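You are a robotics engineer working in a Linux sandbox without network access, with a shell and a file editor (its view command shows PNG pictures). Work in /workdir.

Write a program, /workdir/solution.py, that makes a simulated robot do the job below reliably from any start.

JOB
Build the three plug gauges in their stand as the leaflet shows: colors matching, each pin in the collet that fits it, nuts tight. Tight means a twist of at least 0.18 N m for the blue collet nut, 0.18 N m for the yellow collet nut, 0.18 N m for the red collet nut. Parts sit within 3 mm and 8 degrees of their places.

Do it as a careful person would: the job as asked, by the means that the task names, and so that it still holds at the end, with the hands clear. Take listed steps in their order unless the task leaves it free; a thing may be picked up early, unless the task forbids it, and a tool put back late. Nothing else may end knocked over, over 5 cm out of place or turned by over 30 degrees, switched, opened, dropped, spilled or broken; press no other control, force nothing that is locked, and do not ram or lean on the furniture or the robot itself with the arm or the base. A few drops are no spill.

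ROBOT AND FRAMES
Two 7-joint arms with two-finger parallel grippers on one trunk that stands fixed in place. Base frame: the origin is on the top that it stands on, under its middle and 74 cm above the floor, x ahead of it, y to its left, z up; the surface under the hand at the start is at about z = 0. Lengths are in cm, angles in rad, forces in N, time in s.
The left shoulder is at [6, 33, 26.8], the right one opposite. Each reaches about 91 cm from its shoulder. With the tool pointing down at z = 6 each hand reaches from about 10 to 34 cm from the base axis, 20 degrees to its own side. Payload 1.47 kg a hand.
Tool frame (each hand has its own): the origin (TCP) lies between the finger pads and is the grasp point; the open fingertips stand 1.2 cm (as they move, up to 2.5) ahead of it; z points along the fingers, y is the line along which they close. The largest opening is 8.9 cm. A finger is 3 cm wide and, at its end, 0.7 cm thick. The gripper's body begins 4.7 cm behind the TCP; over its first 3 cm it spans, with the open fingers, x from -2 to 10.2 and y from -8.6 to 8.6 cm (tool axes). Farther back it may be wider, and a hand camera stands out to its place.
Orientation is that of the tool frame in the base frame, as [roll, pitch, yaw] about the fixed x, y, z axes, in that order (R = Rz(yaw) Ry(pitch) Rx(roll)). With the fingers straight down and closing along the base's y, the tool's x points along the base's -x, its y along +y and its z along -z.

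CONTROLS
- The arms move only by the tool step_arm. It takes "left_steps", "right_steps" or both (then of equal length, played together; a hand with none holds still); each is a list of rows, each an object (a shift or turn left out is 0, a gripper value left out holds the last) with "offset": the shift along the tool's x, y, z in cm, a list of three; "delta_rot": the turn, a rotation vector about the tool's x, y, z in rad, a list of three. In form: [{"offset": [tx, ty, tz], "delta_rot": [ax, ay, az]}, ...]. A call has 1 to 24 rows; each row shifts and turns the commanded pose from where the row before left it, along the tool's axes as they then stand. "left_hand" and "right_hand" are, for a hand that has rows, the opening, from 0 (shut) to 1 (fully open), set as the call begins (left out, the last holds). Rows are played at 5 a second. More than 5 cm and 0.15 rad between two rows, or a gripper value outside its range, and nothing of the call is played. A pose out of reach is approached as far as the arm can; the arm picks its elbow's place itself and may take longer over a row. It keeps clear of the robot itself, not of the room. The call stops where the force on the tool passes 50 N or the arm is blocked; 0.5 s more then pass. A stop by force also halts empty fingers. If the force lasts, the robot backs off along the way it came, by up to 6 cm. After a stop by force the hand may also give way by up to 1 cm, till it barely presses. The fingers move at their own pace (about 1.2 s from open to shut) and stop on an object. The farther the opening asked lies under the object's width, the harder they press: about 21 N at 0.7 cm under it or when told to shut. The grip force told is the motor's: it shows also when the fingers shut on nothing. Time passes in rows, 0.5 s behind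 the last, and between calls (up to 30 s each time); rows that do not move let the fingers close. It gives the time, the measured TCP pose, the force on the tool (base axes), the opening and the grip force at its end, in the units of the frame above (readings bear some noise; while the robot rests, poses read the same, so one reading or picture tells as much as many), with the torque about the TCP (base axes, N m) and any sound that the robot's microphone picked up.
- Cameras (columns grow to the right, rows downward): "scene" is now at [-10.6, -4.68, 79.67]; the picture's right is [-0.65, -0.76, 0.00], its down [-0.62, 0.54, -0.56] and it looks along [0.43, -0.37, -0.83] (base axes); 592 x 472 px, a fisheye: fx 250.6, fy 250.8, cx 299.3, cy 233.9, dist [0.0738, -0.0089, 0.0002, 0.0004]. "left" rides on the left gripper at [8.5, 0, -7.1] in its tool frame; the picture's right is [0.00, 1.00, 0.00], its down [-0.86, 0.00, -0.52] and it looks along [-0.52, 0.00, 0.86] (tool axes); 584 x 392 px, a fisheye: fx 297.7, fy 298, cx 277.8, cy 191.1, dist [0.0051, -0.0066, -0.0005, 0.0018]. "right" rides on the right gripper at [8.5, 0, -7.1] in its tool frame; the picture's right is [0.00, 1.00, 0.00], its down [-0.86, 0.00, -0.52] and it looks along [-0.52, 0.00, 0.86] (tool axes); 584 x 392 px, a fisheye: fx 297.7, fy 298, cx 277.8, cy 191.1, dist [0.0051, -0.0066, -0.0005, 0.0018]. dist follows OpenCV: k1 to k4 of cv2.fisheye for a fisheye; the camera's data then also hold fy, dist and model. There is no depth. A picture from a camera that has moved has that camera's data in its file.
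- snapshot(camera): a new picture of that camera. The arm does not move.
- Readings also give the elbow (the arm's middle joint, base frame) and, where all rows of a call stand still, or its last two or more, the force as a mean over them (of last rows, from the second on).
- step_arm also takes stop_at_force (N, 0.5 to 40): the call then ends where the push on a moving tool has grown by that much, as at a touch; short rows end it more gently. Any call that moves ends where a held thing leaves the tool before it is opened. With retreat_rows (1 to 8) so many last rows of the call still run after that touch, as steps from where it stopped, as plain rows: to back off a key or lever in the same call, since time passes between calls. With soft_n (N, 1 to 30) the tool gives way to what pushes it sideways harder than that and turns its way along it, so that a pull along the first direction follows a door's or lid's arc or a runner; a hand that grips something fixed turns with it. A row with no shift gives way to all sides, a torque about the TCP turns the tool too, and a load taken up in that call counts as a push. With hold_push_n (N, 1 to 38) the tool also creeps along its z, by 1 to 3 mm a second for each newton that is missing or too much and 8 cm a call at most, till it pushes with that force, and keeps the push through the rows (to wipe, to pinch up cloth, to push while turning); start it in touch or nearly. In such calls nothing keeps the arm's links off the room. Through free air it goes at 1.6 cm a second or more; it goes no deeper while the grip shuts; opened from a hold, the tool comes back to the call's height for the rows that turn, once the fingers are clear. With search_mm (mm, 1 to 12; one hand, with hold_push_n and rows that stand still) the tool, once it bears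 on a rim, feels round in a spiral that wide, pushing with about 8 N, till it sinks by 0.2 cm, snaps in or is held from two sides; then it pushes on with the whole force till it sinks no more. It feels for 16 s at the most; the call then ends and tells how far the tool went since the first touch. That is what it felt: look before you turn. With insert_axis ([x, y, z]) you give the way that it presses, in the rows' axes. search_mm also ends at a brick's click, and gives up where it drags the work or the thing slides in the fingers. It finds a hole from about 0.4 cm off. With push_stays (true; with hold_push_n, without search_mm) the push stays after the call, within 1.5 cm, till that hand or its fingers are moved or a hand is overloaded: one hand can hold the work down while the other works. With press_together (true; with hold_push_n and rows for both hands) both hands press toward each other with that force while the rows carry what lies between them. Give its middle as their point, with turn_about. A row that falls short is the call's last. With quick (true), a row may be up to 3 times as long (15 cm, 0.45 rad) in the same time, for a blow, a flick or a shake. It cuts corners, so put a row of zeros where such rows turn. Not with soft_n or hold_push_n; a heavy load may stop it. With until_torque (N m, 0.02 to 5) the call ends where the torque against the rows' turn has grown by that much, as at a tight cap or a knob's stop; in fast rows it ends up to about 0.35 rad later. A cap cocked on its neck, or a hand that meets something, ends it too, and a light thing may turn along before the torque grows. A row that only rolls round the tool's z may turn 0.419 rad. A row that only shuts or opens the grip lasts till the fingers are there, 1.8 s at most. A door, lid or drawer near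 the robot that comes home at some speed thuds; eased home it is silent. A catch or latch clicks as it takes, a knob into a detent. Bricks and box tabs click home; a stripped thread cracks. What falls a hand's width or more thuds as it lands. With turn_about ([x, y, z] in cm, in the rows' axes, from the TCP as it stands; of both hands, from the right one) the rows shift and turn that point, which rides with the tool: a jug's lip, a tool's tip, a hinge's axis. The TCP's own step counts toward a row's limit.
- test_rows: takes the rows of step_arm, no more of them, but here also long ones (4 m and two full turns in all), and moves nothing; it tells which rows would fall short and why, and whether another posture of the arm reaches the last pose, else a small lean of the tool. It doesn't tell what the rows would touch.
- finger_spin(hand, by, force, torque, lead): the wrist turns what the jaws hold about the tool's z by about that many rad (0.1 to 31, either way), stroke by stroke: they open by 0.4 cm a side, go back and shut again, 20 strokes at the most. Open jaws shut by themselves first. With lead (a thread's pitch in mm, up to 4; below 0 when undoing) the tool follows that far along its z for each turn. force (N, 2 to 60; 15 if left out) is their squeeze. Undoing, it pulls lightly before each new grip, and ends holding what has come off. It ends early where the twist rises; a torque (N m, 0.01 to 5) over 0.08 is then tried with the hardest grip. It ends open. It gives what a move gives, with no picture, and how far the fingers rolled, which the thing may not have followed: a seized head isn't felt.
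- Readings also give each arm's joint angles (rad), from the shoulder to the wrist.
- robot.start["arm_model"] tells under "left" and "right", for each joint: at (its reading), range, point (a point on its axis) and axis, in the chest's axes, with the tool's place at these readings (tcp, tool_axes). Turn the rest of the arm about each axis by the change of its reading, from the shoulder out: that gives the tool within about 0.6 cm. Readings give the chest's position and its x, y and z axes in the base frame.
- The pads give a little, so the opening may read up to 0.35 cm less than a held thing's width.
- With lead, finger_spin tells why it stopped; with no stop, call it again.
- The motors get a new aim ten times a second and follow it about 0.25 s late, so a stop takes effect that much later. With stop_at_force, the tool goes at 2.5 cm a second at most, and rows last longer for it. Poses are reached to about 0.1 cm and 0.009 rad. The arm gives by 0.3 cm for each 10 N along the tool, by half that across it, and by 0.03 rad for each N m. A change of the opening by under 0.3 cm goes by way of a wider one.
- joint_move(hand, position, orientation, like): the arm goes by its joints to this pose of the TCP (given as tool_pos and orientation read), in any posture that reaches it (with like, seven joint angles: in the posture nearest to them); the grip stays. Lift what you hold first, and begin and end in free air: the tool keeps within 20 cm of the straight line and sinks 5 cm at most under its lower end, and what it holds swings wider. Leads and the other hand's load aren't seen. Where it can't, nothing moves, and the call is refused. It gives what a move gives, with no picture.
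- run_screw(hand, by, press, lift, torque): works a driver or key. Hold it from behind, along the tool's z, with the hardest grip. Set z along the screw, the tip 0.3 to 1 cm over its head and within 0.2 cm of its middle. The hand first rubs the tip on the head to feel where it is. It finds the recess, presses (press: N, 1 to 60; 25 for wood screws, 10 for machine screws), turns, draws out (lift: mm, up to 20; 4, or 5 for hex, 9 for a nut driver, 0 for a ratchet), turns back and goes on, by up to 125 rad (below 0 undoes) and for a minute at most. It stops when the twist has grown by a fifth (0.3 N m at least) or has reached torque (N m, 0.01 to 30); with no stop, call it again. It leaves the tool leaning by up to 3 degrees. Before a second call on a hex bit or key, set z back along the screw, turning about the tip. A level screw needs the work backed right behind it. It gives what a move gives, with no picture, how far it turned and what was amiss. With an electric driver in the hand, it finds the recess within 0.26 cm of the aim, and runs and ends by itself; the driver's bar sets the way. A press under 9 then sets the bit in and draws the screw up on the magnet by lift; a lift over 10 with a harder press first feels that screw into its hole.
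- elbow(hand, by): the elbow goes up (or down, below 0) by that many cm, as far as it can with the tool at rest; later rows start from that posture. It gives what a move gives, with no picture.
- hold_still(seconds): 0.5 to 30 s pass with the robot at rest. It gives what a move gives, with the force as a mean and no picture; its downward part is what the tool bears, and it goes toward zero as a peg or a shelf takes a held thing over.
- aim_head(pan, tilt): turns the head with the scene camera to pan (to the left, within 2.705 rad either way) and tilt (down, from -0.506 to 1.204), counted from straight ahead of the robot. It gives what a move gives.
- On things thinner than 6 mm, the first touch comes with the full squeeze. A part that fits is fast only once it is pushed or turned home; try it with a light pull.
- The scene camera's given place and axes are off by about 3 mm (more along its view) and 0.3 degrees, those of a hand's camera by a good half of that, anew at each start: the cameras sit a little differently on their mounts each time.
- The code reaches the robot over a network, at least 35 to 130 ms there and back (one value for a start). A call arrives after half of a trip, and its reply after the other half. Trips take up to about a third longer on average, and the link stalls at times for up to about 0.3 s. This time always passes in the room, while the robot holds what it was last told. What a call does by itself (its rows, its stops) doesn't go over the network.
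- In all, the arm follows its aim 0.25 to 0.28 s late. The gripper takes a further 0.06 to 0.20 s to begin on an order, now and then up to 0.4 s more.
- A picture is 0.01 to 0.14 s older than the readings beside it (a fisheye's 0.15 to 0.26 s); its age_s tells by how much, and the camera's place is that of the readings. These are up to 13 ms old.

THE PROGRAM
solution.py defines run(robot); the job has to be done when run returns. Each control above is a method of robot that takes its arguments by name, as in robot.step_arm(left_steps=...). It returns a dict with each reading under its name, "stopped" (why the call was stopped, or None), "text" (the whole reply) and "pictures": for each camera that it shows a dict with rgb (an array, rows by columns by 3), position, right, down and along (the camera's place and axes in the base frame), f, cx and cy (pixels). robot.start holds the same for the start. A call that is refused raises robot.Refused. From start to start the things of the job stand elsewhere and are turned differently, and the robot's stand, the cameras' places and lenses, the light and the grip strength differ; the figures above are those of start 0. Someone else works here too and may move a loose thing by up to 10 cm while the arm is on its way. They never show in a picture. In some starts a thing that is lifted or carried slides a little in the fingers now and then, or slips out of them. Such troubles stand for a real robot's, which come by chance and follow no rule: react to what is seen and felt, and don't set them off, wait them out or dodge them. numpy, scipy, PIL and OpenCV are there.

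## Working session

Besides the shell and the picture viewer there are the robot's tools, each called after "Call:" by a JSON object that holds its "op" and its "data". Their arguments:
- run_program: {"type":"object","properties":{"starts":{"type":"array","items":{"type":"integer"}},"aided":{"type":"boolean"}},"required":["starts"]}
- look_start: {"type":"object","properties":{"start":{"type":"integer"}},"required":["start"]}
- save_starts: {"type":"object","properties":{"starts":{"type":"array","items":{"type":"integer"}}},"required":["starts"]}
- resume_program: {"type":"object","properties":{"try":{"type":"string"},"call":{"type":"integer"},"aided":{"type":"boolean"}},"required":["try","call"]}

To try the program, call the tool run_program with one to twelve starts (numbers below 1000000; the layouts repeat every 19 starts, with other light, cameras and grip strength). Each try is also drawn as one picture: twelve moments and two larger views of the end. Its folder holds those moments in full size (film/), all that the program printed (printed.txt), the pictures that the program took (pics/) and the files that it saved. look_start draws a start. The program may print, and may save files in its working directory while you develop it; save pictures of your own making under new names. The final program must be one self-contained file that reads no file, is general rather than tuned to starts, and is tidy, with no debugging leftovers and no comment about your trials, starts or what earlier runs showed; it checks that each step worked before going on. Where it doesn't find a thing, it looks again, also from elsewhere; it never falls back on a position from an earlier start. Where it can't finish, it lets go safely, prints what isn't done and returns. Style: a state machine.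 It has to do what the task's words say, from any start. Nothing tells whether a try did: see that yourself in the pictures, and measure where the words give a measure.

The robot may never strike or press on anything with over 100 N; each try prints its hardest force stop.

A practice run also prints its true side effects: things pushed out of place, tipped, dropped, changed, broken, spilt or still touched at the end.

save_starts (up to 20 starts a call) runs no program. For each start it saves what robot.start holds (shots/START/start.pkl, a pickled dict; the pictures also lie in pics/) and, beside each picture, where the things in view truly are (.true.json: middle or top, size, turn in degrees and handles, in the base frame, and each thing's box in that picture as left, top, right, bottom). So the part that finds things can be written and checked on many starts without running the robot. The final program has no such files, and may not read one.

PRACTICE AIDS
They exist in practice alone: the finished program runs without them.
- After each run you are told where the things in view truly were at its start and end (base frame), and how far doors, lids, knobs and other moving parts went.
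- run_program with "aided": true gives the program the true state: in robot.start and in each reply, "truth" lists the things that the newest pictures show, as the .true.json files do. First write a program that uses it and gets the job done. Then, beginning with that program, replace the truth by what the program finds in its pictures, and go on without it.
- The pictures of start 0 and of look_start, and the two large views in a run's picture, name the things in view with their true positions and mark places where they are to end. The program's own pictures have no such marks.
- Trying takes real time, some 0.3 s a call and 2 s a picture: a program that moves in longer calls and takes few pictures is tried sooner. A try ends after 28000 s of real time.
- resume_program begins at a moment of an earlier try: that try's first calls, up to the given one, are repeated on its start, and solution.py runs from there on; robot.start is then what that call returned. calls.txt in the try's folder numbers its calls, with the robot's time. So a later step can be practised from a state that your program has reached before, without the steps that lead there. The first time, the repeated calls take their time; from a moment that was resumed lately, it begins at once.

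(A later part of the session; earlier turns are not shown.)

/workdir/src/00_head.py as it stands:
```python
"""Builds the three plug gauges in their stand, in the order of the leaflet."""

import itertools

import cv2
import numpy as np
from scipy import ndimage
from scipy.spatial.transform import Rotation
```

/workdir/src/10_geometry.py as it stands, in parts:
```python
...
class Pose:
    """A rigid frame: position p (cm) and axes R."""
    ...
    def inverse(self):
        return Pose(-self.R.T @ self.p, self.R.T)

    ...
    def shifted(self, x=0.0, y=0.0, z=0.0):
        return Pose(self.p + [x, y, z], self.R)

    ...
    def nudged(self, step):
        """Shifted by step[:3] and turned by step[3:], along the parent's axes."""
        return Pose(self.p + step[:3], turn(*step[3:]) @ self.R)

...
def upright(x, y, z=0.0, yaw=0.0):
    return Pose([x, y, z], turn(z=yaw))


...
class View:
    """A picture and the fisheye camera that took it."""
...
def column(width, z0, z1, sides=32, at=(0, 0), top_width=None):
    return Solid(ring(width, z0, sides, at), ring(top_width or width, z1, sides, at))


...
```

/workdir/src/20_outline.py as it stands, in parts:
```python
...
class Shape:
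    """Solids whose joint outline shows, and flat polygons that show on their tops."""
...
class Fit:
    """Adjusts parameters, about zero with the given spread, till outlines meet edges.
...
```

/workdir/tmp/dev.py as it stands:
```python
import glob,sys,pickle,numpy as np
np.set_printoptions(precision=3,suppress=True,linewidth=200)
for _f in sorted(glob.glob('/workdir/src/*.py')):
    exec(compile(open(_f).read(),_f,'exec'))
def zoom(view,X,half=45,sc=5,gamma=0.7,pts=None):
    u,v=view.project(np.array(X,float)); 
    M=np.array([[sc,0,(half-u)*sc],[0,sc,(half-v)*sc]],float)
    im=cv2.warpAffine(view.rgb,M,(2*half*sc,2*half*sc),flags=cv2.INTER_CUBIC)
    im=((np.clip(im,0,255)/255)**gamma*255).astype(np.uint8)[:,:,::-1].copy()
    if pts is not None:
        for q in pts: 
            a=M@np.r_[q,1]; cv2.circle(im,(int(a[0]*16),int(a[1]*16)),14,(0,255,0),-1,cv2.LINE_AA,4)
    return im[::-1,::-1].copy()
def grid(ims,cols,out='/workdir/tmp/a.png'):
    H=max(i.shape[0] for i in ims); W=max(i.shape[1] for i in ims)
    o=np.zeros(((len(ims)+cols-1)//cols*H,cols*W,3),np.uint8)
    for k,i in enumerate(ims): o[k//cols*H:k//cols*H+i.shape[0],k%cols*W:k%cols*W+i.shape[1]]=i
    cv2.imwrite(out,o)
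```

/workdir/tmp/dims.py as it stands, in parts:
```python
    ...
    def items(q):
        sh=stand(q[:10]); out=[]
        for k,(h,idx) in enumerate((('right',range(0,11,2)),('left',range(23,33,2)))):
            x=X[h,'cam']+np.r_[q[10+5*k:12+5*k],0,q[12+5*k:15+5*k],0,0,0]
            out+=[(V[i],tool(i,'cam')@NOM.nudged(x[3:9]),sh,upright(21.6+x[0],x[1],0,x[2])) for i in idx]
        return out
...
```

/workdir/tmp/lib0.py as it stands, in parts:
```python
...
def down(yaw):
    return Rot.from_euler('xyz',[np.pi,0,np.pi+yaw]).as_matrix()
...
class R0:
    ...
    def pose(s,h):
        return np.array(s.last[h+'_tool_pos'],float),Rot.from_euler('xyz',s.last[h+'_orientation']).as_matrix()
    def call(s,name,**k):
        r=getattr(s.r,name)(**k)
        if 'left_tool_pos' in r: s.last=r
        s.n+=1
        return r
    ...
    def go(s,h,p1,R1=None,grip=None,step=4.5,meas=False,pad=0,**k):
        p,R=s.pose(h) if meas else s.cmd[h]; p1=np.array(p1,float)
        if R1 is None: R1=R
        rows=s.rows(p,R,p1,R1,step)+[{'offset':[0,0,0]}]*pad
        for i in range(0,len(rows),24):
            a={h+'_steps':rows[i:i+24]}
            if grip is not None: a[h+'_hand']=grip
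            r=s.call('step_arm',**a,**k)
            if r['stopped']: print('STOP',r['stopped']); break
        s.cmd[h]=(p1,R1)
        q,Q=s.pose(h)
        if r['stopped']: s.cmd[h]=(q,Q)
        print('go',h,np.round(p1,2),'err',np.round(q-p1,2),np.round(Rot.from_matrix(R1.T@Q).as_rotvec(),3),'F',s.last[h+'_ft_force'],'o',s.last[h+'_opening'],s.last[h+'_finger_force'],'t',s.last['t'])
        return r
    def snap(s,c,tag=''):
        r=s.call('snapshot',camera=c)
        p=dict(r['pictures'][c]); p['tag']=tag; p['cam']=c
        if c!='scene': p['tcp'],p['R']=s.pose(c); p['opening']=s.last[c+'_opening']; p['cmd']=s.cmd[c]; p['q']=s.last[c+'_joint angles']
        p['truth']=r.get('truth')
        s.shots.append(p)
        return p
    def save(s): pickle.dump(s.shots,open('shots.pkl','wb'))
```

```bash
cd /workdir
cat tmp/lib0.py src/00_head.py src/10_geometry.py src/20_outline.py > solution.py; cat > tmp/exp1.py <<'E'
NOM=Pose([8.5,0,-7.1],Rotation.from_matrix(np.array([[0,1,0],[-.8566,0,-.516],[-.516,0,.8566]]).T).as_matrix())
MOUNT={'right':NOM.nudged(np.array([0.048,-0.152,0.011,-0.005,-0.003,-0.001])),'left':NOM.nudged(np.array([0.116,0.017,-0.338,-0.002,-0.005,0.001]))}
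OFF={'right':np.array([-.055,.03,0]),'left':np.array([.03,.07,0])}
HANDLE=Shape([column(2.38,.1,5.85,6),column(2.28,5.85,8.05),column(2.28,8.05,8.2,top_width=2.08)],spacing=.1)
COLLET=Shape([column(1.57,.08,2.05),column(2.06,2.05,2.87)],spacing=.1)
NUT=Shape([column(3.14,.04,1.87),column(3.04,1.87,2.22,top_width=2.82)],spacing=.1)
def say(r,h):
    print('   ',r['stopped'],'|',r[h+'_tool_pos'],r[h+'_orientation'],'F',r[h+'_ft_force'],r[h+'_ft_torque'],'o',r[h+'_opening'],r[h+'_finger_force'],{k:v for k,v in r.items() if not k.startswith(('left','right','chest','head','text','truth','pictures','stopped'))})
def run(robot):
    b=R0(robot)
    def go(h,p,yaw,**k): return b.go(h,p,down(yaw),meas=True,**k)
    def exact(h,p,yaw):
        for i in range(4):
            go(h,p,yaw,pad=1)
            if np.linalg.norm((b.pose(h)[0]-p)[:2])<.06: break
    def rel(h,dz,n=1,**k):
        r=b.call('step_arm',**{h+'_steps':[{'offset':[0,0,dz/n]}]*n},**k); say(r,h); return r
    def view(h,tag):
        rel(h,0,2); p=b.snap(h,tag); v=View(p); v.pose=(v.pose@NOM.inverse()@MOUNT[h]).shifted(*OFF[h]); return v
    def truth(n):
        for t in b.shots[-1]['truth'] or []:
            if t['name']==n: print('   TRUTH',t); return t
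    def locate(h,shape,xy,yaw=0,z=0):
        v=view(h,'locate')
        f=Fit(lambda x:[(v,v.pose,shape,upright(xy[0]+x[0],xy[1]+x[1],z,yaw+x[2]))],[.3,.3,.1]); print('fit',f.x,f.support)
        return np.array(xy)+f.x[:2]
    def pick(h,xy,z,yaw,w):
        exact(h,[*xy,z+3.5],yaw); exact(h,[*xy,z],yaw)
        rel(h,0,4,**{h+'_hand':0}); view(h,'gripped'); rel(h,-4,2); view(h,'lifted')
    def insert(h,xy,z,yaw,depth,name):
        go(h,[*b.pose(h)[0][:2],22],yaw); go(h,[*xy,22],yaw); exact(h,[*xy,z+1.2],yaw); exact(h,[*xy,z+.3],yaw); view(h,'above')
        r=rel(h,depth+.8,12,stop_at_force=5)
        if r[h+'_tool_pos'][2]>z-.3:
            r=rel(h,0,3,hold_push_n=12,search_mm=3)
        else: r=rel(h,0,5,hold_push_n=12)
        view(h,'in'); truth(name)
    go('left',[25,50,32],0)
    h='right'; sock=np.array([21.50,0.01])
    go(h,[40.4,-4.1,25],0); go(h,[40.4,-4.1,12],0,grip=.55)
    xy=locate(h,HANDLE,[40.4,-4.1]); pick(h,xy,6.2,0,2.4)
    insert(h,sock,6.2+3.8,0,2.6,'yellow gauge handle')
    rel(h,0,4,right_hand=.55); rel(h,-8,2); view(h,'done'); truth('yellow gauge handle')
    # collet: the yellow one is far, use red
    go(h,[30.6,9.8,18],0); go(h,[30.6,9.8,7],0)
    xy=locate(h,COLLET,[30.6,9.8]); pick(h,xy,4.65,0,2.06)
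    insert(h,sock,4.65+9.4,0,2.05,'red collet')
    rel(h,0,4,right_hand=.5); rel(h,-5,2); view(h,'done'); truth('red collet')
    go(h,[25.9,-31.6,20],0); go(h,[25.9,-31.6,12],0,grip=.35); view(h,'pins')
    pick(h,[25.9,-31.58],7.4,0,1.2)
    insert(h,sock,7.4-.5+10.25,0,3,'thick gauge pin')
    rel(h,0,4,right_hand=.5); rel(h,-5,2); view(h,'done'); truth('thick gauge pin')
    go(h,[38.5,-14.8,22],0); go(h,[38.5,-14.8,7],0,grip=.6)
    xy=locate(h,NUT,[38.5,-14.8]); rel(h,-10,3)
    go(h,[16.5,-10,22],0);view(h,'done')
    b.save()
E
cat tmp/exp1.py >> solution.py
```

```text
(no output)
```

Call:
{"op": "run_program", "data": {"starts": [9], "aided": true}}

```text
start 9: the program ran to its end; ended at 108 s after 103 calls; force stops 0; side effects: none; picture: runs/006_start9/film.png
truly, at the start (base frame, cm): blue gauge handle middle [32.5, 17.4, 4.1], turned -13.0 degrees; blue collet middle [19.5, 18.9, 1.5], turned -153.0 degrees; thin gauge pin middle [25.5, -36.1, 3.7], turned -96.0 degrees; yellow gauge handle middle [40.4, -4.1, 4.1], turned -89.0 degrees; yellow collet middle [6.0, 22.4, 1.5], turned -31.0 degrees; medium gauge pin middle [26.4, -27.1, 3.7], turned -96.0 degrees; red gauge handle middle [22.0, 27.0, 4.1], turned -29.0 degrees; red collet middle [30.6, 9.8, 1.5], turned -60.0 degrees; thick gauge pin middle [25.9, -31.6, 3.7], turned -96.0 degrees; blue collet nut middle [39.4, -37.0, 1.2], turned -54.0 degrees; yellow collet nut middle [38.5, -14.8, 1.2], turned 60.0 degrees; red collet nut middle [16.5, -21.2, 1.2], turned -15.0 degrees; leaflet middle [54.5, -6.2, 13.3], turned -89.0 degrees; pin block middle [25.9, -31.6, 1.3], turned -96.0 degrees; mug middle [57.5, 45.0, 4.8], turned 50.0 degrees; calculator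 middle [56.5, -42.0, 1.0], turned -104.0 degrees
truly, at the end (base frame, cm): blue gauge handle middle [32.5, 17.4, 4.1], turned -13.0 degrees; blue collet middle [19.5, 18.9, 1.5], turned -153.0 degrees; thin gauge pin middle [25.5, -36.1, 3.7], turned -96.0 degrees; yellow gauge handle middle [21.5, 0.0, 5.3], turned -90.0 degrees; yellow collet middle [6.0, 22.4, 1.5], turned -31.0 degrees; medium gauge pin middle [26.4, -27.2, 3.7], turned -96.0 degrees; red gauge handle middle [22.0, 27.0, 4.1], turned -29.0 degrees; red collet middle [21.5, 0.1, 8.9], turned -60.0 degrees; thick gauge pin middle [21.5, 0.1, 10.4], turned -97.0 degrees; blue collet nut middle [39.4, -37.0, 1.2], turned -54.0 degrees; yellow collet nut middle [38.5, -14.8, 1.2], turned 60.0 degrees; red collet nut middle [16.5, -21.2, 1.2], turned -15.0 degrees; pin block middle [25.9, -31.6, 1.3], turned -96.0 degrees; leaflet middle [54.5, -6.2, 13.3], turned -89.0 degrees; mug middle [57.5, 45.0, 4.8], turned 50.0 degrees
0.004] F [0.8, -0.8, 0.0] o 1.2 28.3 t 82.2
go right [21.5   0.01 22.  ] err [ 0.36 -0.08  0.23] [ 0.002 -0.002  0.004] F [-0.3, 0.5, -0.8] o 1.2 27.6 t 85.2
go right [21.5   0.01 18.35] err [-0.04  0.16  0.3 ] [ 0.002 -0.002  0.004] F [-0.5, 0.6, -0.9] o 1.2 28.1 t 86.9
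go right [21.5   0.01 18.35] err [-0.01 -0.02 -0.15] [ 0.002 -0.002  0.004] F [-0.1, -0.9, -0.4] o 1.2 28.0 t 87.8
go right [21.5   0.01 17.45] err [-0.01 -0.02 -0.2 ] [-0.007  0.    -0.006] F [0.1, 0.5, -0.4] o 1.2 28.0 t 88.8
    None | [21.5, 0.01, 17.28] [3.135, 0.002, -3.136] F [-0.4, -0.2, -1.2] [-0.03, -0.01, 0.02] o 1.2 27.8 {'t': 89.7}
    stopped in row 12 (right hand): the force on the tool changed by as much as was asked; the commanded pose now lies on the row's line, as far along as the tool got | [21.49, 0.03, 14.02] [3.135, 0.002, -3.136] F [0.8, 0.4, -0.4] [-0.04, 0.02, 0.0] o 1.2 27.9 {'t': 92.7}
    None | [21.5, 0.21, 14.01] [3.135, 0.002, -3.136] F [-0.3, -2.6, 11.5] [-0.24, 0.05, 0.03] o 1.2 27.9 {'t': 94.3}
    None | [21.49, 0.21, 14.01] [3.137, 0.002, -3.136] F [0.0, -3.0, 10.2] [-0.21, -0.01, 0.01] o 1.2 28.1 {'t': 95.2}
   TRUTH {'name': 'thick gauge pin', 'centre': [21.6, 0.2, 10.4], 'size': [1.2, 1.2, 6.4], 'yaw': -96.0, 'tilt': 1, 'foot_top_z': [7.2, 13.6]}
    None | [21.48, 0.2, 14.02] [3.137, 0.0, -3.136] F [-0.7, 0.1, -0.5] [0.0, 0.0, -0.03] o 4.45 0.0 {'t': 97.6}
    None | [21.61, -0.13, 18.35] [3.137, 0.0, -3.136] F [0.6, -0.3, -0.1] [0.03, -0.04, 0.0] o 4.45 0.1 {'t': 98.6}
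    None | [21.61, -0.14, 18.37] [3.137, 0.0, -3.136] F [-0.3, 0.2, 0.1] [0.03, -0.03, -0.01] o 4.45 0.1 {'t': 99.5}
   TRUTH {'name': 'thick gauge pin', 'centre': [21.5, 0.1, 10.4], 'size': [1.2, 1.2, 6.4], 'yaw': -97.0, 'tilt': 0, 'foot_top_z': [7.2, 13.6]}
go right [ 38.5 -14.8  22. ] err [-0.29 -0.03 -0.12] [-0.     0.002 -0.006] F [-0.8, 0.5, 0.6] o 4.45 0.0 t 101.5
go right [ 38.5 -14.8   7. ] err [ 0.14  0.22 -0.02] [0.002 0.006 0.004] F [0.2, -0.5, -0.4] o 5.3 0.1 t 102.8
    None | [38.66, -14.57, 6.99] [-3.142, -0.002, 3.138] F [-0.7, 0.4, 1.1] [-0.01, 0.02, 0.03] o 5.3 0.1 {'t': 103.8}
fit [-0.006  0.062 -0.005] 0.9417239672517124
    None | [38.72, -14.65, 17.1] [3.14, 0.002, 3.138] F [0.4, 0.9, 0.0] [-0.04, 0.04, -0.03] o 5.3 0.1 {'t': 105.0}
go right [ 16.5 -10.   22. ] err [-0.32 -0.05  0.  ] [ 0.001 -0.003  0.004] F [0.5, 0.1, 0.0] o 5.3 0.1 t 106.7
    None | [16.23, -10.03, 21.99] [-3.141, -0.002, 3.138] F [-0.1, -0.4, 0.2] [0.01, 0.03, 0.02] o 5.3 0.1 {'t': 107.8}
```

```bash
cd /workdir; R=$(ls -d runs/* | tail -1); grep -v '^go' $R/printed.txt | cut -c1-330 | sed "s/None | //"
```

```text
    [40.05, -4.05, 11.8] [3.14, 0.004, -3.14] F [1.0, -0.3, 0.2] [0.01, -0.01, -0.01] o 4.87 0.0 {'t': 6.5}
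fit [ 0.035 -0.005  0.018] 0.9452526427151864
    [40.38, -4.11, 6.17] [-3.137, -0.003, 3.142] F [-0.6, -0.1, 1.6] [0.04, -0.01, -0.01] o 2.39 28.5 {'t': 11.5}
    [40.38, -4.1, 6.17] [-3.137, -0.003, 3.142] F [-0.4, 0.1, 0.3] [0.02, -0.01, -0.02] o 2.39 28.0 {'t': 12.5}
    [40.43, -4.18, 10.23] [-3.14, -0.002, -3.142] F [-0.5, -0.2, -1.1] [0.01, -0.03, -0.01] o 2.39 28.1 {'t': 13.6}
    [40.42, -4.19, 10.21] [-3.14, -0.002, -3.142] F [0.6, 0.5, -0.8] [0.02, -0.03, 0.02] o 2.39 27.6 {'t': 14.5}
    [21.52, -0.01, 10.4] [3.142, 0.0, -3.136] F [-0.6, 0.0, -1.8] [-0.02, -0.03, -0.03] o 2.39 27.1 {'t': 24.5}
    stopped in row 12 (right hand): the force on the tool changed by as much as was asked; the commanded pose now lies on the row's line, as far along as the tool got | [21.44, -0.05, 7.41] [3.133, 0.0, -3.136] F [0.2, 2.8, -1.1] [0.06, 0.0, -0.01] o 2.39 27.9 {'t': 27.7}
    [21.45, -0.0, 7.39] [3.138, 0.0, 3.138] F [-0.1, -0.7, 9.4] [-0.06, 0.03, 0.0] o 2.39 27.6 {'t': 29.3}
    [21.45, -0.0, 7.39] [3.138, 0.0, 3.138] F [-0.3, -0.8, 9.3] [-0.1, 0.05, 0.0] o 2.39 28.1 {'t': 30.2}
   TRUTH {'name': 'yellow gauge handle', 'centre': [21.5, 0.0, 5.3], 'size': [2.4, 2.8, 8.2], 'yaw': -90.0, 'tilt': 0, 'foot_top_z': [1.2, 9.4]}
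    [21.44, -0.02, 7.39] [3.138, 0.0, 3.138] F [0.0, 0.3, -0.3] [0.02, 0.0, 0.0] o 4.93 0.1 {'t': 32.6}
    [21.18, -0.41, 15.17] [3.138, 0.0, 3.14] F [-0.8, -0.8, 0.0] [0.01, 0.01, 0.01] o 4.93 0.2 {'t': 33.7}
    [21.18, -0.42, 15.16] [3.14, -0.002, 3.14] F [-0.9, -0.8, -0.1] [0.02, -0.01, 0.0] o 4.93 0.1 {'t': 34.7}
   TRUTH {'name': 'yellow gauge handle', 'centre': [21.5, 0.0, 5.3], 'size': [2.4, 2.8, 8.2], 'yaw': -90.0, 'tilt': 0, 'foot_top_z': [1.2, 9.4]}
    [30.3, 9.67, 6.66] [-3.138, 0.003, -3.134] F [0.0, 1.0, -0.6] [0.0, 0.01, 0.0] o 4.93 0.1 {'t': 38.2}
fit [0.025 0.056 0.014] 0.9829059829059829
    [30.63, 9.87, 4.61] [-3.141, -0.002, 3.138] F [-0.2, 0.3, 0.9] [0.02, 0.01, -0.02] o 2.09 27.2 {'t': 44.2}
    [30.63, 9.87, 4.61] [-3.141, -0.002, 3.138] F [-0.5, -0.1, 0.1] [0.0, -0.04, -0.04] o 2.09 27.9 {'t': 45.1}
    [30.8, 9.69, 8.75] [-3.141, -0.002, 3.138] F [0.9, 0.1, -0.1] [-0.04, -0.01, -0.02] o 2.09 27.9 {'t': 46.3}
    [30.77, 9.73, 8.73] [-3.141, -0.002, 3.138] F [0.0, -0.8, 0.3] [0.01, -0.02, -0.01] o 2.09 27.8 {'t': 47.2}
    [21.5, -0.04, 14.38] [-3.141, 0.003, -3.14] F [-0.2, -0.3, -0.4] [-0.01, -0.03, -0.01] o 2.09 28.2 {'t': 57.4}
    stopped in row 12 (right hand): the force on the tool changed by as much as was asked; the commanded pose now lies on the row's line, as far along as the tool got | [21.48, 0.13, 12.03] [-3.141, 0.003, -3.14] F [0.6, -0.4, 0.2] [-0.04, 0.0, -0.03] o 2.09 27.9 {'t': 60.3}
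    [21.5, 0.26, 12.0] [-3.141, 0.005, -3.14] F [0.4, -3.3, 11.0] [-0.21, -0.02, 0.05] o 2.13 27.8 {'t': 61.9}
    [21.5, 0.26, 12.0] [-3.141, 0.005, -3.14] F [-0.4, -3.2, 10.7] [-0.17, -0.01, -0.01] o 2.13 28.0 {'t': 62.8}
   TRUTH {'name': 'red collet', 'centre': [21.5, 0.2, 8.9], 'size': [2.1, 2.1, 2.9], 'yaw': -59.0, 'tilt': 2, 'foot_top_z': [7.4, 10.4]}
    [21.49, 0.26, 12.01] [-3.141, 0.003, -3.14] F [0.5, -0.1, 0.5] [-0.02, 0.0, 0.01] o 4.4 0.1 {'t': 65.2}
    [21.43, 0.21, 16.43] [3.14, 0.005, -3.14] F [-0.5, -0.7, -0.9] [0.05, 0.01, 0.0] o 4.4 0.1 {'t': 66.2}
    [21.43, 0.24, 16.43] [-3.141, 0.003, -3.14] F [-1.1, 0.4, -0.5] [0.0, -0.04, -0.01] o 4.4 0.0 {'t': 67.1}
   TRUTH {'name': 'red collet', 'centre': [21.5, 0.0, 8.9], 'size': [2.1, 2.1, 2.9], 'yaw': -60.0, 'tilt': 0, 'foot_top_z': [7.4, 10.3]}
    [26.1, -31.36, 11.91] [3.14, 0.0, -3.136] F [-0.1, 0.3, 0.5] [-0.01, -0.02, -0.01] o 3.08 0.1 {'t': 71.4}
    [25.88, -31.55, 7.31] [3.14, -0.002, -3.138] F [0.6, -0.8, 0.1] [0.0, 0.0, 0.0] o 1.2 27.9 {'t': 78.1}
    [25.88, -31.55, 7.31] [3.14, -0.002, -3.138] F [0.8, 0.2, -0.5] [0.0, 0.03, 0.0] o 1.2 28.5 {'t': 79.1}
    [25.73, -31.6, 11.43] [3.14, -0.002, -3.138] F [-0.8, 0.2, -1.0] [0.01, -0.05, 0.0] o 1.2 28.3 {'t': 80.1}
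    [25.75, -31.6, 11.48] [3.14, -0.002, -3.138] F [0.1, -0.9, -0.7] [0.02, 0.01, 0.02] o 1.2 27.9 {'t': 81.0}
    [21.5, 0.01, 17.28] [3.135, 0.002, -3.136] F [-0.4, -0.2, -1.2] [-0.03, -0.01, 0.02] o 1.2 27.8 {'t': 89.7}
    stopped in row 12 (right hand): the force on the tool changed by as much as was asked; the commanded pose now lies on the row's line, as far along as the tool got | [21.49, 0.03, 14.02] [3.135, 0.002, -3.136] F [0.8, 0.4, -0.4] [-0.04, 0.02, 0.0] o 1.2 27.9 {'t': 92.7}
    [21.5, 0.21, 14.01] [3.135, 0.002, -3.136] F [-0.3, -2.6, 11.5] [-0.24, 0.05, 0.03] o 1.2 27.9 {'t': 94.3}
    [21.49, 0.21, 14.01] [3.137, 0.002, -3.136] F [0.0, -3.0, 10.2] [-0.21, -0.01, 0.01] o 1.2 28.1 {'t': 95.2}
   TRUTH {'name': 'thick gauge pin', 'centre': [21.6, 0.2, 10.4], 'size': [1.2, 1.2, 6.4], 'yaw': -96.0, 'tilt': 1, 'foot_top_z': [7.2, 13.6]}
    [21.48, 0.2, 14.02] [3.137, 0.0, -3.136] F [-0.7, 0.1, -0.5] [0.0, 0.0, -0.03] o 4.45 0.0 {'t': 97.6}
    [21.61, -0.13, 18.35] [3.137, 0.0, -3.136] F [0.6, -0.3, -0.1] [0.03, -0.04, 0.0] o 4.45 0.1 {'t': 98.6}
    [21.61, -0.14, 18.37] [3.137, 0.0, -3.136] F [-0.3, 0.2, 0.1] [0.03, -0.03, -0.01] o 4.45 0.1 {'t': 99.5}
   TRUTH {'name': 'thick gauge pin', 'centre': [21.5, 0.1, 10.4], 'size': [1.2, 1.2, 6.4], 'yaw': -97.0, 'tilt': 0, 'foot_top_z': [7.2, 13.6]}
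    [38.66, -14.57, 6.99] [-3.142, -0.002, 3.138] F [-0.7, 0.4, 1.1] [-0.01, 0.02, 0.03] o 5.3 0.1 {'t': 103.8}
fit [-0.006  0.062 -0.005] 0.9417239672517124
    [38.72, -14.65, 17.1] [3.14, 0.002, 3.138] F [0.4, 0.9, 0.0] [-0.04, 0.04, -0.03] o 5.3 0.1 {'t': 105.0}
    [16.23, -10.03, 21.99] [-3.141, -0.002, 3.138] F [-0.1, -0.4, 0.2] [0.01, 0.03, 0.02] o 5.3 0.1 {'t': 107.8}
```

```bash
cd /workdir
python3 - <<'E'
s=open('/workdir/tmp/exp1.py').read()
s=s[:s.index("    go('left',[25,50,32],0)")]
open('/workdir/tmp/exp_base.py','w').write(s)
s+='''
    go('right',[28,-45,30],0)
    h='left'; sock=np.array([21.50,0.01])
    go(h,[25,20,28],0); go(h,[16.5,-21.2,24],0); go(h,[16.5,-21.2,7],0,grip=.6)
    xy=locate(h,NUT,[16.5,-21.2]); pick(h,xy,2.85,0,3.2)
    go(h,[*xy,22],0); go(h,[*sock,22],0); exact(h,[*sock,2.85+13.6+.4],0); view(h,'above')
    r=rel(h,6,20,stop_at_force=4); view(h,'on'); truth('red collet nut')
    r=rel(h,0,4,hold_push_n=4); view(h,'on'); truth('red collet nut')
    for i in range(2):
        r=b.call('finger_spin',hand=h,by=3.14,force=15,torque=0.25,lead=1.5); say(r,h); view(h,'spin'); truth('red collet nut')
    b.save()
    print('.\\n'*700)
'''
open('/workdir/tmp/exp2.py','w').write(s)
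E
cat tmp/lib0.py src/00_head.py src/10_geometry.py src/20_outline.py tmp/exp2.py > solution.py; sed -i "s/    print('.\\\\n'\*700)//" solution.py; sed -i "s/        print('go',h/        0 and print('go',h/" solution.py; tail -3 solution.py
```

```text
        r=b.call('finger_spin',hand=h,by=3.14,force=15,torque=0.25,lead=1.5); say(r,h); view(h,'spin'); truth('red collet nut')
    b.save()
```

Call:
{"op": "resume_program", "data": {"try": "006_start9", "call": 103, "aided": true}}

```text
start 9: the program ran to its end; ended at 180 s after 37 calls; force stops 0; side effects: none; picture: runs/007_start9/film.png
truly, at the start (base frame, cm): blue gauge handle middle [32.5, 17.4, 4.1], turned -13.0 degrees; blue collet middle [19.5, 18.9, 1.5], turned -153.0 degrees; thin gauge pin middle [25.5, -36.1, 3.7], turned -96.0 degrees; yellow gauge handle middle [40.4, -4.1, 4.1], turned -89.0 degrees; yellow collet middle [6.0, 22.4, 1.5], turned -31.0 degrees; medium gauge pin middle [26.4, -27.1, 3.7], turned -96.0 degrees; red gauge handle middle [22.0, 27.0, 4.1], turned -29.0 degrees; red collet middle [30.6, 9.8, 1.5], turned -60.0 degrees; thick gauge pin middle [25.9, -31.6, 3.7], turned -96.0 degrees; blue collet nut middle [39.4, -37.0, 1.2], turned -54.0 degrees; yellow collet nut middle [38.5, -14.8, 1.2], turned 60.0 degrees; red collet nut middle [16.5, -21.2, 1.2], turned -15.0 degrees; leaflet middle [54.5, -6.2, 13.3], turned -89.0 degrees; pin block middle [25.9, -31.6, 1.3], turned -96.0 degrees; mug middle [57.5, 45.0, 4.8], turned 50.0 degrees; calculator middle [56.5, -42.0, 1.0], turned -104.0 degrees
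truly, at the end (base frame, cm): blue gauge handle middle [32.5, 17.4, 4.1], turned -13.0 degrees; blue collet middle [19.5, 18.9, 1.5], turned -153.0 degrees; thin gauge pin middle [25.5, -36.1, 3.7], turned -96.0 degrees; yellow gauge handle middle [21.5, 0.0, 5.3], turned -91.0 degrees; yellow collet middle [6.0, 22.4, 1.5], turned -31.0 degrees; medium gauge pin middle [26.4, -27.2, 3.7], turned -96.0 degrees; red gauge handle middle [22.0, 27.0, 4.1], turned -29.0 degrees; thick gauge pin middle [21.5, 0.0, 10.4], turned -97.0 degrees; blue collet nut middle [39.4, -37.0, 1.2], turned -54.0 degrees; yellow collet nut middle [38.5, -14.8, 1.2], turned 60.0 degrees; red collet nut middle [21.5, -0.1, 9.6], turned -15.0 degrees; pin block middle [25.9, -31.6, 1.3], turned -96.0 degrees; leaflet middle [54.5, -6.2, 13.3], turned -89.0 degrees; calculator middle [56.5, -42.0, 1.0], turned -104.0 degrees
    None | [16.33, -21.35, 7.12] [-3.14, 0.007, -3.14] F [0.1, 0.1, -0.3] [0.02, -0.02, 0.0] o 5.29 0.0 {'t': 117.3}
fit [ 0.044  0.009 -0.001] 1.0
    None | [16.6, -21.19, 2.85] [-3.135, 0.009, -3.14] F [0.0, -0.7, 0.2] [-0.01, 0.03, 0.02] o 3.07 28.0 {'t': 124.8}
    None | [16.6, -21.19, 2.85] [-3.135, 0.009, -3.14] F [-0.4, 0.5, -0.5] [-0.01, -0.01, 0.01] o 3.07 28.5 {'t': 125.8}
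    None | [16.56, -21.04, 6.86] [-3.136, 0.007, -3.14] F [0.3, 0.3, -0.8] [0.01, 0.0, -0.02] o 3.07 27.9 {'t': 126.8}
    None | [16.56, -21.04, 6.84] [-3.135, 0.009, -3.14] F [0.2, -0.4, 0.0] [-0.04, -0.01, 0.0] o 3.07 27.9 {'t': 127.7}
    None | [21.47, 0.02, 16.83] [-3.14, -0.002, 3.141] F [0.4, 0.0, 0.2] [-0.02, -0.02, 0.0] o 3.07 28.1 {'t': 135.8}
    stopped in row 20 (left hand): the force on the tool changed by as much as was asked; the commanded pose now lies on the row's line, as far along as the tool got | [21.62, 0.07, 11.26] [-3.14, -0.002, 3.141] F [-0.8, -0.6, 0.4] [-0.05, 0.02, -0.01] o 3.07 27.3 {'t': 140.5}
    None | [21.53, 0.06, 11.23] [-3.14, -0.002, 3.141] F [-0.3, -0.4, 0.5] [-0.01, -0.04, 0.0] o 3.07 28.2 {'t': 141.5}
   TRUTH {'name': 'red collet nut', 'centre': [21.4, 0.1, 9.6], 'size': [3.2, 3.2, 2.3], 'yaw': -15.0, 'tilt': 1, 'foot_top_z': [8.4, 10.7]}
    None | [21.56, 0.05, 11.22] [-3.138, 0.0, 3.141] F [-0.1, 0.3, 4.0] [0.05, -0.04, 0.02] o 3.07 27.4 {'t': 142.9}
    None | [21.56, 0.05, 11.22] [-3.138, 0.0, 3.141] F [-0.8, 0.4, 3.6] [0.0, -0.02, -0.02] o 3.07 28.4 {'t': 143.8}
   TRUTH {'name': 'red collet nut', 'centre': [21.5, 0.0, 9.6], 'size': [3.2, 3.2, 2.3], 'yaw': -15.0, 'tilt': 1, 'foot_top_z': [8.4, 10.7]}
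    None | [21.45, -0.15, 11.25] [-3.141, 0.004, 3.137] F [0.0, -0.1, 0.3] [0.01, 0.01, 0.03] o 4.73 0.1 {'t': 160.4, 'fingers rolled': 3.142, 'strokes': 2}
    None | [21.45, -0.15, 11.25] [-3.141, 0.004, 3.137] F [0.0, 0.3, -0.4] [-0.03, -0.01, 0.02] o 4.73 0.1 {'t': 161.3}
   TRUTH {'name': 'red collet nut', 'centre': [21.5, -0.1, 9.6], 'size': [3.2, 3.2, 2.3], 'yaw': 165.0, 'tilt': 0, 'foot_top_z': [8.4, 10.7]}
    None | [21.46, -0.12, 11.21] [-3.138, -0.002, 3.14] F [0.4, -0.6, 0.2] [0.02, 0.0, 0.0] o 4.73 0.0 {'t': 178.5, 'fingers rolled': 3.142, 'strokes': 2}
    None | [21.46, -0.12, 11.21] [-3.138, -0.002, 3.14] F [0.3, -0.4, -0.5] [-0.04, 0.03, 0.01] o 4.73 0.1 {'t': 179.4}
   TRUTH {'name': 'red collet nut', 'centre': [21.5, -0.1, 9.6], 'size': [3.2, 3.2, 2.3], 'yaw': -15.0, 'tilt': 0, 'foot_top_z': [8.4, 10.7]}
```

```bash
cd /workdir; sed -i "s/        print('go',h/        0 and print('go',h/" tmp/lib0.py; sed -i "s/print('   ',r\['stopped'\],/print('   ',(r['stopped'] or '')[:70],/" tmp/exp_base.py; cp tmp/exp_base.py tmp/exp3.py; cat >> tmp/exp3.py <<'E'
    go('left',[25,55,32],0)
    h='right'; sock=np.array([21.50,-7.99]); y=np.radians(-29+90-60)
    go(h,[22,27,25],y); go(h,[22,27,12],y,grip=.55)
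    xy=locate(h,HANDLE,[22,27],y); pick(h,xy,6.2,y,2.4)
    insert(h,sock,6.2+3.8,0,2.6,'red gauge handle')
    rel(h,0,4,right_hand=.55); rel(h,-8,2)
    go(h,[30.6,9.8,18],0); go(h,[30.6,9.8,7],0)
    xy=locate(h,COLLET,[30.6,9.8]); pick(h,xy,4.65,0,2.06)
    insert(h,sock,4.65+9.4,0,2.05,'red collet')
    rel(h,0,4,right_hand=.5); rel(h,-5,2)
    go(h,[25.9,-31.6,20],0); go(h,[25.9,-31.6,12],0,grip=.35); view(h,'pins')
    pick(h,[25.9,-31.58],7.4,0,1.2)
    insert(h,sock,7.4-.5+10.25,0,3,'thick gauge pin')
    rel(h,0,4,right_hand=.5); rel(h,-8,2)
    go('right',[28,-45,30],0)
    h='left'
    go(h,[25,20,28],0); go(h,[16.5,-21.2,24],0); go(h,[16.5,-21.2,7],0,grip=.6)
    xy=locate(h,NUT,[16.5,-21.2]); pick(h,xy,2.85,0,3.2)
    go(h,[*xy,22],0); go(h,[*sock,22],0); exact(h,[*sock,2.85+13.6+.4],0); view(h,'above')
    r=rel(h,6,20,stop_at_force=4); view(h,'on'); truth('red collet nut')
    r=rel(h,0,4,hold_push_n=4); view(h,'on'); truth('red collet nut')
    for i in range(4):
        r=b.call('finger_spin',hand=h,by=6.28,force=15,torque=0.25,lead=1.5); say(r,h); view(h,'spin'); truth('red collet nut')
    print(r['text'][-300:])
    b.save()
E
cat tmp/lib0.py src/00_head.py src/10_geometry.py src/20_outline.py tmp/exp3.py > solution.py
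```

```text
(no output)
```

Call:
{"op": "run_program", "data": {"starts": [9], "aided": true}}

```text
start 9: the program ran to its end; ended at 246 s after 139 calls; force stops 0; side effects: none; picture: runs/008_start9/film.png
truly, at the start (base frame, cm): blue gauge handle middle [32.5, 17.4, 4.1], turned -13.0 degrees; blue collet middle [19.5, 18.9, 1.5], turned -153.0 degrees; thin gauge pin middle [25.5, -36.1, 3.7], turned -96.0 degrees; yellow gauge handle middle [40.4, -4.1, 4.1], turned -89.0 degrees; yellow collet middle [6.0, 22.4, 1.5], turned -31.0 degrees; medium gauge pin middle [26.4, -27.1, 3.7], turned -96.0 degrees; red gauge handle middle [22.0, 27.0, 4.1], turned -29.0 degrees; red collet middle [30.6, 9.8, 1.5], turned -60.0 degrees; thick gauge pin middle [25.9, -31.6, 3.7], turned -96.0 degrees; blue collet nut middle [39.4, -37.0, 1.2], turned -54.0 degrees; yellow collet nut middle [38.5, -14.8, 1.2], turned 60.0 degrees; red collet nut middle [16.5, -21.2, 1.2], turned -15.0 degrees; leaflet middle [54.5, -6.2, 13.3], turned -89.0 degrees; pin block middle [25.9, -31.6, 1.3], turned -96.0 degrees; mug middle [57.5, 45.0, 4.8], turned 50.0 degrees; calculator middle [56.5, -42.0, 1.0], turned -104.0 degrees
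truly, at the end (base frame, cm): blue gauge handle middle [32.5, 17.4, 4.1], turned -13.0 degrees; blue collet middle [19.5, 18.9, 1.5], turned -153.0 degrees; thin gauge pin middle [25.5, -36.1, 3.7], turned -96.0 degrees; yellow gauge handle middle [40.4, -4.1, 4.1], turned -89.0 degrees; yellow collet middle [6.0, 22.4, 1.5], turned -31.0 degrees; medium gauge pin middle [26.4, -27.2, 3.7], turned -96.0 degrees; red gauge handle middle [21.5, -8.0, 5.3], turned -31.0 degrees; red collet middle [35.0, 12.7, 1.5], turned -64.0 degrees; thick gauge pin middle [21.5, -8.0, 10.4], turned -98.0 degrees; blue collet nut middle [39.4, -37.0, 1.2], turned -54.0 degrees; yellow collet nut middle [38.5, -14.8, 1.2], turned 60.0 degrees; red collet nut middle [21.5, -8.0, 9.5], turned -16.0 degrees; pin block middle [25.9, -31.6, 1.3], turned -96.0 degrees; leaflet middle [54.5, -6.2, 13.3], turned -89.0 degrees; calculator middle [56.5, -42.0, 1.0], turned -104.0 degrees
: 'red collet nut', 'centre': [21.5, -8.0, 10.0], 'size': [3.2, 3.2, 2.3], 'yaw': -15.0, 'tilt': 0, 'foot_top_z': [8.8, 11.1]}
     | [21.51, -8.05, 11.72] [-3.142, -0.002, 3.137] F [-0.5, 1.6, 5.0] [0.09, 0.02, 0.02] o 3.07 28.2 {'t': 143.1}
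     | [21.51, -8.05, 11.72] [-3.142, -0.002, 3.137] F [-0.3, 1.0, 5.0] [0.05, -0.01, 0.01] o 3.07 28.4 {'t': 144.1}
   TRUTH {'name': 'red collet nut', 'centre': [21.5, -8.0, 10.0], 'size': [3.2, 3.2, 2.3], 'yaw': -15.0, 'tilt': 0, 'foot_top_z': [8.8, 11.2]}
     | [21.46, -7.95, 11.54] [3.141, -0.007, 3.141] F [-0.8, 0.2, -0.5] [0.0, 0.02, 0.03] o 4.72 0.1 {'t': 172.0, 'fingers rolled': 6.283, 'strokes': 3}
     | [21.45, -7.95, 11.54] [3.141, -0.007, 3.141] F [0.8, -0.4, 0.2] [0.02, 0.01, 0.02] o 4.72 0.2 {'t': 172.9}
   TRUTH {'name': 'red collet nut', 'centre': [21.5, -8.0, 9.8], 'size': [3.2, 3.2, 2.3], 'yaw': -14.0, 'tilt': 0, 'foot_top_z': [8.7, 11.0]}
     | [21.57, -8.11, 11.35] [3.124, -0.005, -3.131] F [-0.4, 0.1, -0.1] [0.0, -0.02, -0.01] o 4.72 0.0 {'t': 201.4, 'fingers rolled': 6.283, 'strokes': 3}
     | [21.57, -8.11, 11.35] [3.124, -0.005, -3.131] F [-0.1, 0.2, -0.1] [-0.04, 0.02, -0.02] o 4.72 0.0 {'t': 202.4}
   TRUTH {'name': 'red collet nut', 'centre': [21.5, -8.0, 9.7], 'size': [3.2, 3.2, 2.3], 'yaw': -14.0, 'tilt': 0, 'foot_top_z': [8.5, 10.8]}
     | [21.53, -8.11, 11.21] [3.119, 0.003, -3.135] F [0.2, 0.5, -0.6] [0.0, -0.02, -0.01] o 4.72 0.1 {'t': 230.9, 'fingers rolled': 6.283, 'strokes': 3}
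     | [21.53, -8.11, 11.21] [3.119, 0.005, -3.135] F [0.4, 0.6, 0.7] [-0.02, 0.03, 0.03] o 4.72 0.0 {'t': 231.8}
   TRUTH {'name': 'red collet nut', 'centre': [21.5, -8.0, 9.5], 'size': [3.2, 3.2, 2.3], 'yaw': -13.0, 'tilt': 0, 'foot_top_z': [8.4, 10.7]}
    the twist at the wrist rose to the torque asked for | [21.56, -8.1, 11.18] [3.126, -0.002, 2.976] F [-0.2, 0.6, -0.2] [-0.04, 0.0, -0.01] o 4.66 0.0 {'t': 244.9, 'fingers rolled': 0.035, 'strokes': 2}
     | [21.56, -8.1, 11.18] [3.126, -0.004, 2.976] F [-0.3, -0.6, 0.5] [0.0, 0.01, -0.02] o 4.66 0.1 {'t': 245.8}
   TRUTH {'name': 'red collet nut', 'centre': [21.5, -8.0, 9.5], 'size': [3.2, 3.2, 2.3], 'yaw': -16.0, 'tilt': 0, 'foot_top_z': [8.4, 10.7]}
 -0.679, 2.375, -0.777, 2.039, -2.576]
right_elbow: [-4.76, -59.71, 34.13]
chest position: [-0.02, 0.01, 26.81]
chest axes: [[1.0, 0.0, 0.0], [0.0, 1.0, 0.0], [0.0, 0.0, 1.0]]
head pan, tilt: [0.033, 1.201]
fingers rolled: 0.035
strokes: 2
stopped: the twist at the wrist rose to the torque asked for
```

```bash
cd /workdir; grep -n -E "fit|TRUTH" runs/008_start9/printed.txt | head -8 | cut -c1-170
python3 - <<'E'
exec(open('tmp/dev.py').read())
S=pickle.load(open('runs/008_start9/shots.pkl','rb'))
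for i,s in enumerate(S[:8]): print(i,s['tag'],[t['centre'] for t in s['truth'] if t['name']=='red collet'])
S6=pickle.load(open('runs/006_start9/shots.pkl','rb'))
print([(i,s['tag']) for i,s in enumerate(S6)]);print([(i,s['tag']) for i,s in enumerate(S)])
c=lambda s:cv2.resize(s['rgb'][::-1,::-1,::-1][:300,170:440],None,fx=1.4,fy=1.4,interpolation=cv2.INTER_CUBIC)
grid([c(S[5]),c(S6[2]),c(S6[3]),c(S6[8]),c(S6[9]),c(S6[14]),c(S6[15]),c(S[-6])],4)
E
```

```text
2:fit [ 0.031 -0.005  0.01 ] 0.9452554744525548
11:   TRUTH {'name': 'red gauge handle', 'centre': [21.5, -7.9, 5.3], 'size': [2.4, 2.8, 8.2], 'yaw': -30.0, 'tilt': 1, 'foot_top_z': [1.2, 9.4]}
15:fit [-0.001  0.007  0.   ] 0.005530345439910889
24:   TRUTH {'name': 'red collet', 'centre': [35.0, 12.7, 1.5], 'size': [2.1, 2.1, 2.9], 'yaw': -64.0, 'tilt': 0, 'foot_top_z': [0.0, 2.9]}
36:   TRUTH {'name': 'thick gauge pin', 'centre': [21.6, -7.9, 10.4], 'size': [1.2, 1.2, 6.4], 'yaw': -97.0, 'tilt': 1, 'foot_top_z': [7.2, 13.6]}
40:fit [ 0.024  0.033 -0.016] 1.0
48:   TRUTH {'name': 'red collet nut', 'centre': [21.5, -8.0, 10.0], 'size': [3.2, 3.2, 2.3], 'yaw': -15.0, 'tilt': 0, 'foot_top_z': [8.8, 11.1]}
51:   TRUTH {'name': 'red collet nut', 'centre': [21.5, -8.0, 10.0], 'size': [3.2, 3.2, 2.3], 'yaw': -15.0, 'tilt': 0, 'foot_top_z': [8.8, 11.2]}
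0 locate [[30.6, 9.8, 1.5]]
1 gripped [[30.6, 9.8, 1.5]]
2 lifted [[30.6, 9.8, 1.5]]
3 above [[30.6, 9.8, 1.5]]
4 in [[30.6, 9.8, 1.5]]
5 locate [[35.0, 12.7, 1.5]]
6 gripped [[35.0, 12.7, 1.5]]
7 lifted [[35.0, 12.7, 1.5]]
[(0, 'locate'), (1, 'gripped'), (2, 'lifted'), (3, 'above'), (4, 'in'), (5, 'done'), (6, 'locate'), (7, 'gripped'), (8, 'lifted'), (9, 'above'), (10, 'in'), (11, 'done'), (12, 'pins'), (13, 'gripped'), (14, 'lifted'), (15, 'above'), (16, 'in'), (17, 'done'), (18, 'locate'), (19, 'done')]
[(0, 'locate'), (1, 'gripped'), (2, 'lifted'), (3, 'above'), (4, 'in'), (5, 'locate'), (6, 'gripped'), (7, 'lifted'), (8, 'above'), (9, 'in'), (10, 'pins'), (11, 'gripped'), (12, 'lifted'), (13, 'above'), (14, 'in'), (15, 'locate'), (16, 'gripped'), (17, 'lifted'), (18, 'above'), (19, 'on'), (20, 'on'), (21, 'spin'), (22, 'spin'), (23, 'spin'), (24, 'spin')]
```

View /workdir/tmp/a.png

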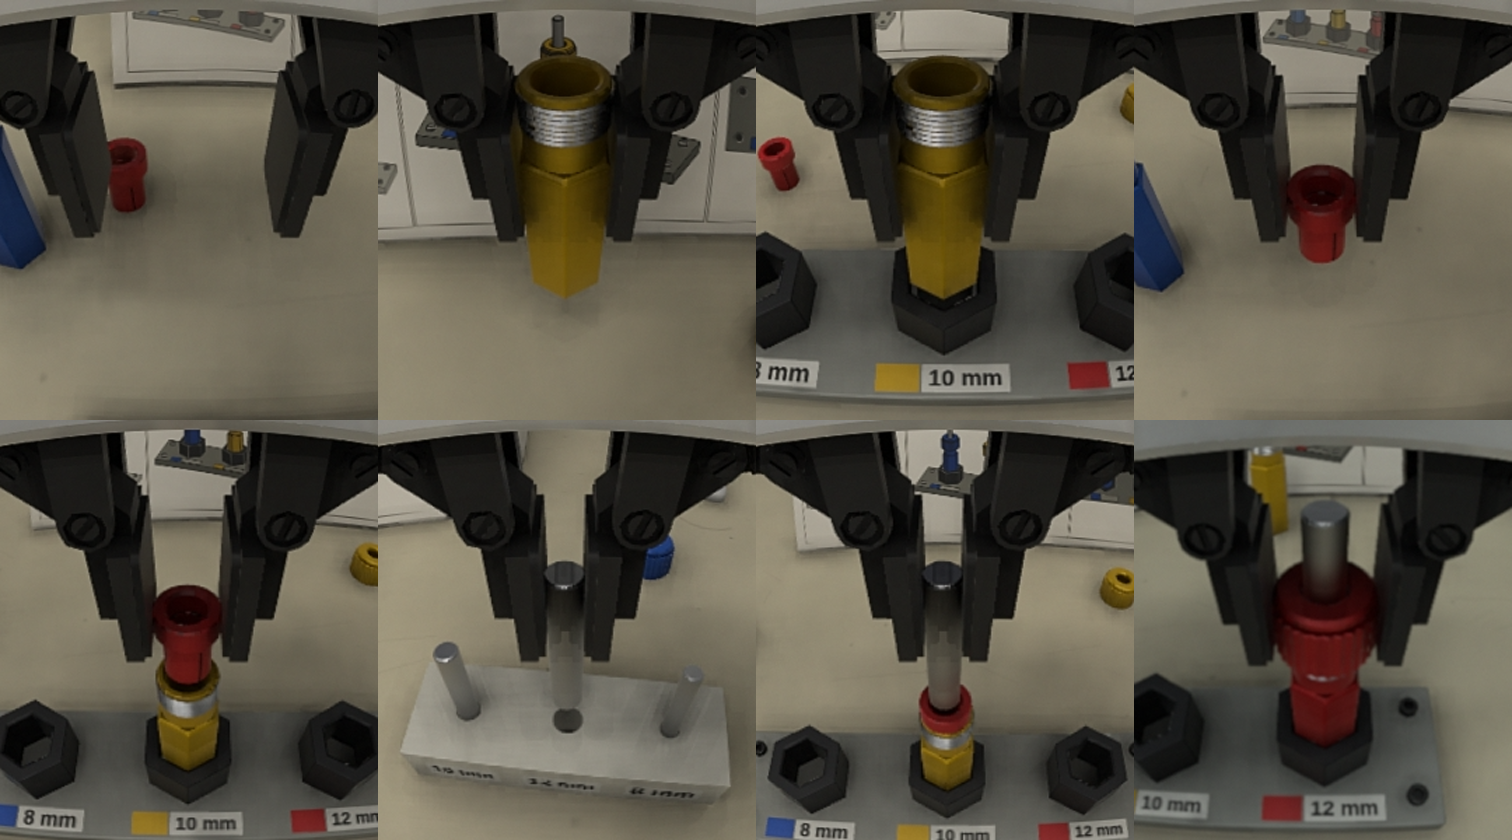

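```bash
cd /workdir; cat tmp/lib0.py src/00_head.py src/10_geometry.py > solution.py; cat >> solution.py <<'E'
def run(robot):
    b=R0(robot)
    b.go('left',[25,50,32],down(0))
    h='right'
    b.go(h,[30,-15,25],down(0))
    b.go(h,[30,-15,25],down(-1.3))
    p0,R0_=b.pose(h); az0=np.arctan2(18,24); rho0=-1.3-az0+2*np.pi
    out=open('map.txt','w')
    for az in np.radians([-90,-45,0,45,90]):
      for r in (10.6,12.5,14,16,18):
        line=''
        for rho in np.radians([45,90,135,180,225,270,315]):
            ways=[(az0+(az-az0)*s,30,22,rho0+(rho-rho0)*s) for s in np.linspace(0,1,7)[1:]]+[(az,r,18,rho),(az,r,2.8,rho)]
            rows=[]; p,R=p0,R0_
            for a,rr,z,ro in ways:
                p1=np.array([6+rr*np.cos(a),-33+rr*np.sin(a),z]); R1=down(a+ro)
                rows+=b.rows(p,R,p1,R1,100,10); p,R=p1,R1
            t=b.call('test_rows',right_steps=rows)
            m=t.get('right hand would fall short')
            print(round(np.degrees(az)),r,round(np.degrees(rho)),m,file=out)
            line+=' OK ' if m is None else ' '+m[4]+('P' if 'another posture' in m else 'L' if 'it does with' in m else '-')+('j' if 'joint' in m else 'b' if 'body' in m else 'o' if 'other arm' in m else '?')
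        print(round(np.degrees(az)),r,line)
    out.close()
E
```

```text
(no output)
```

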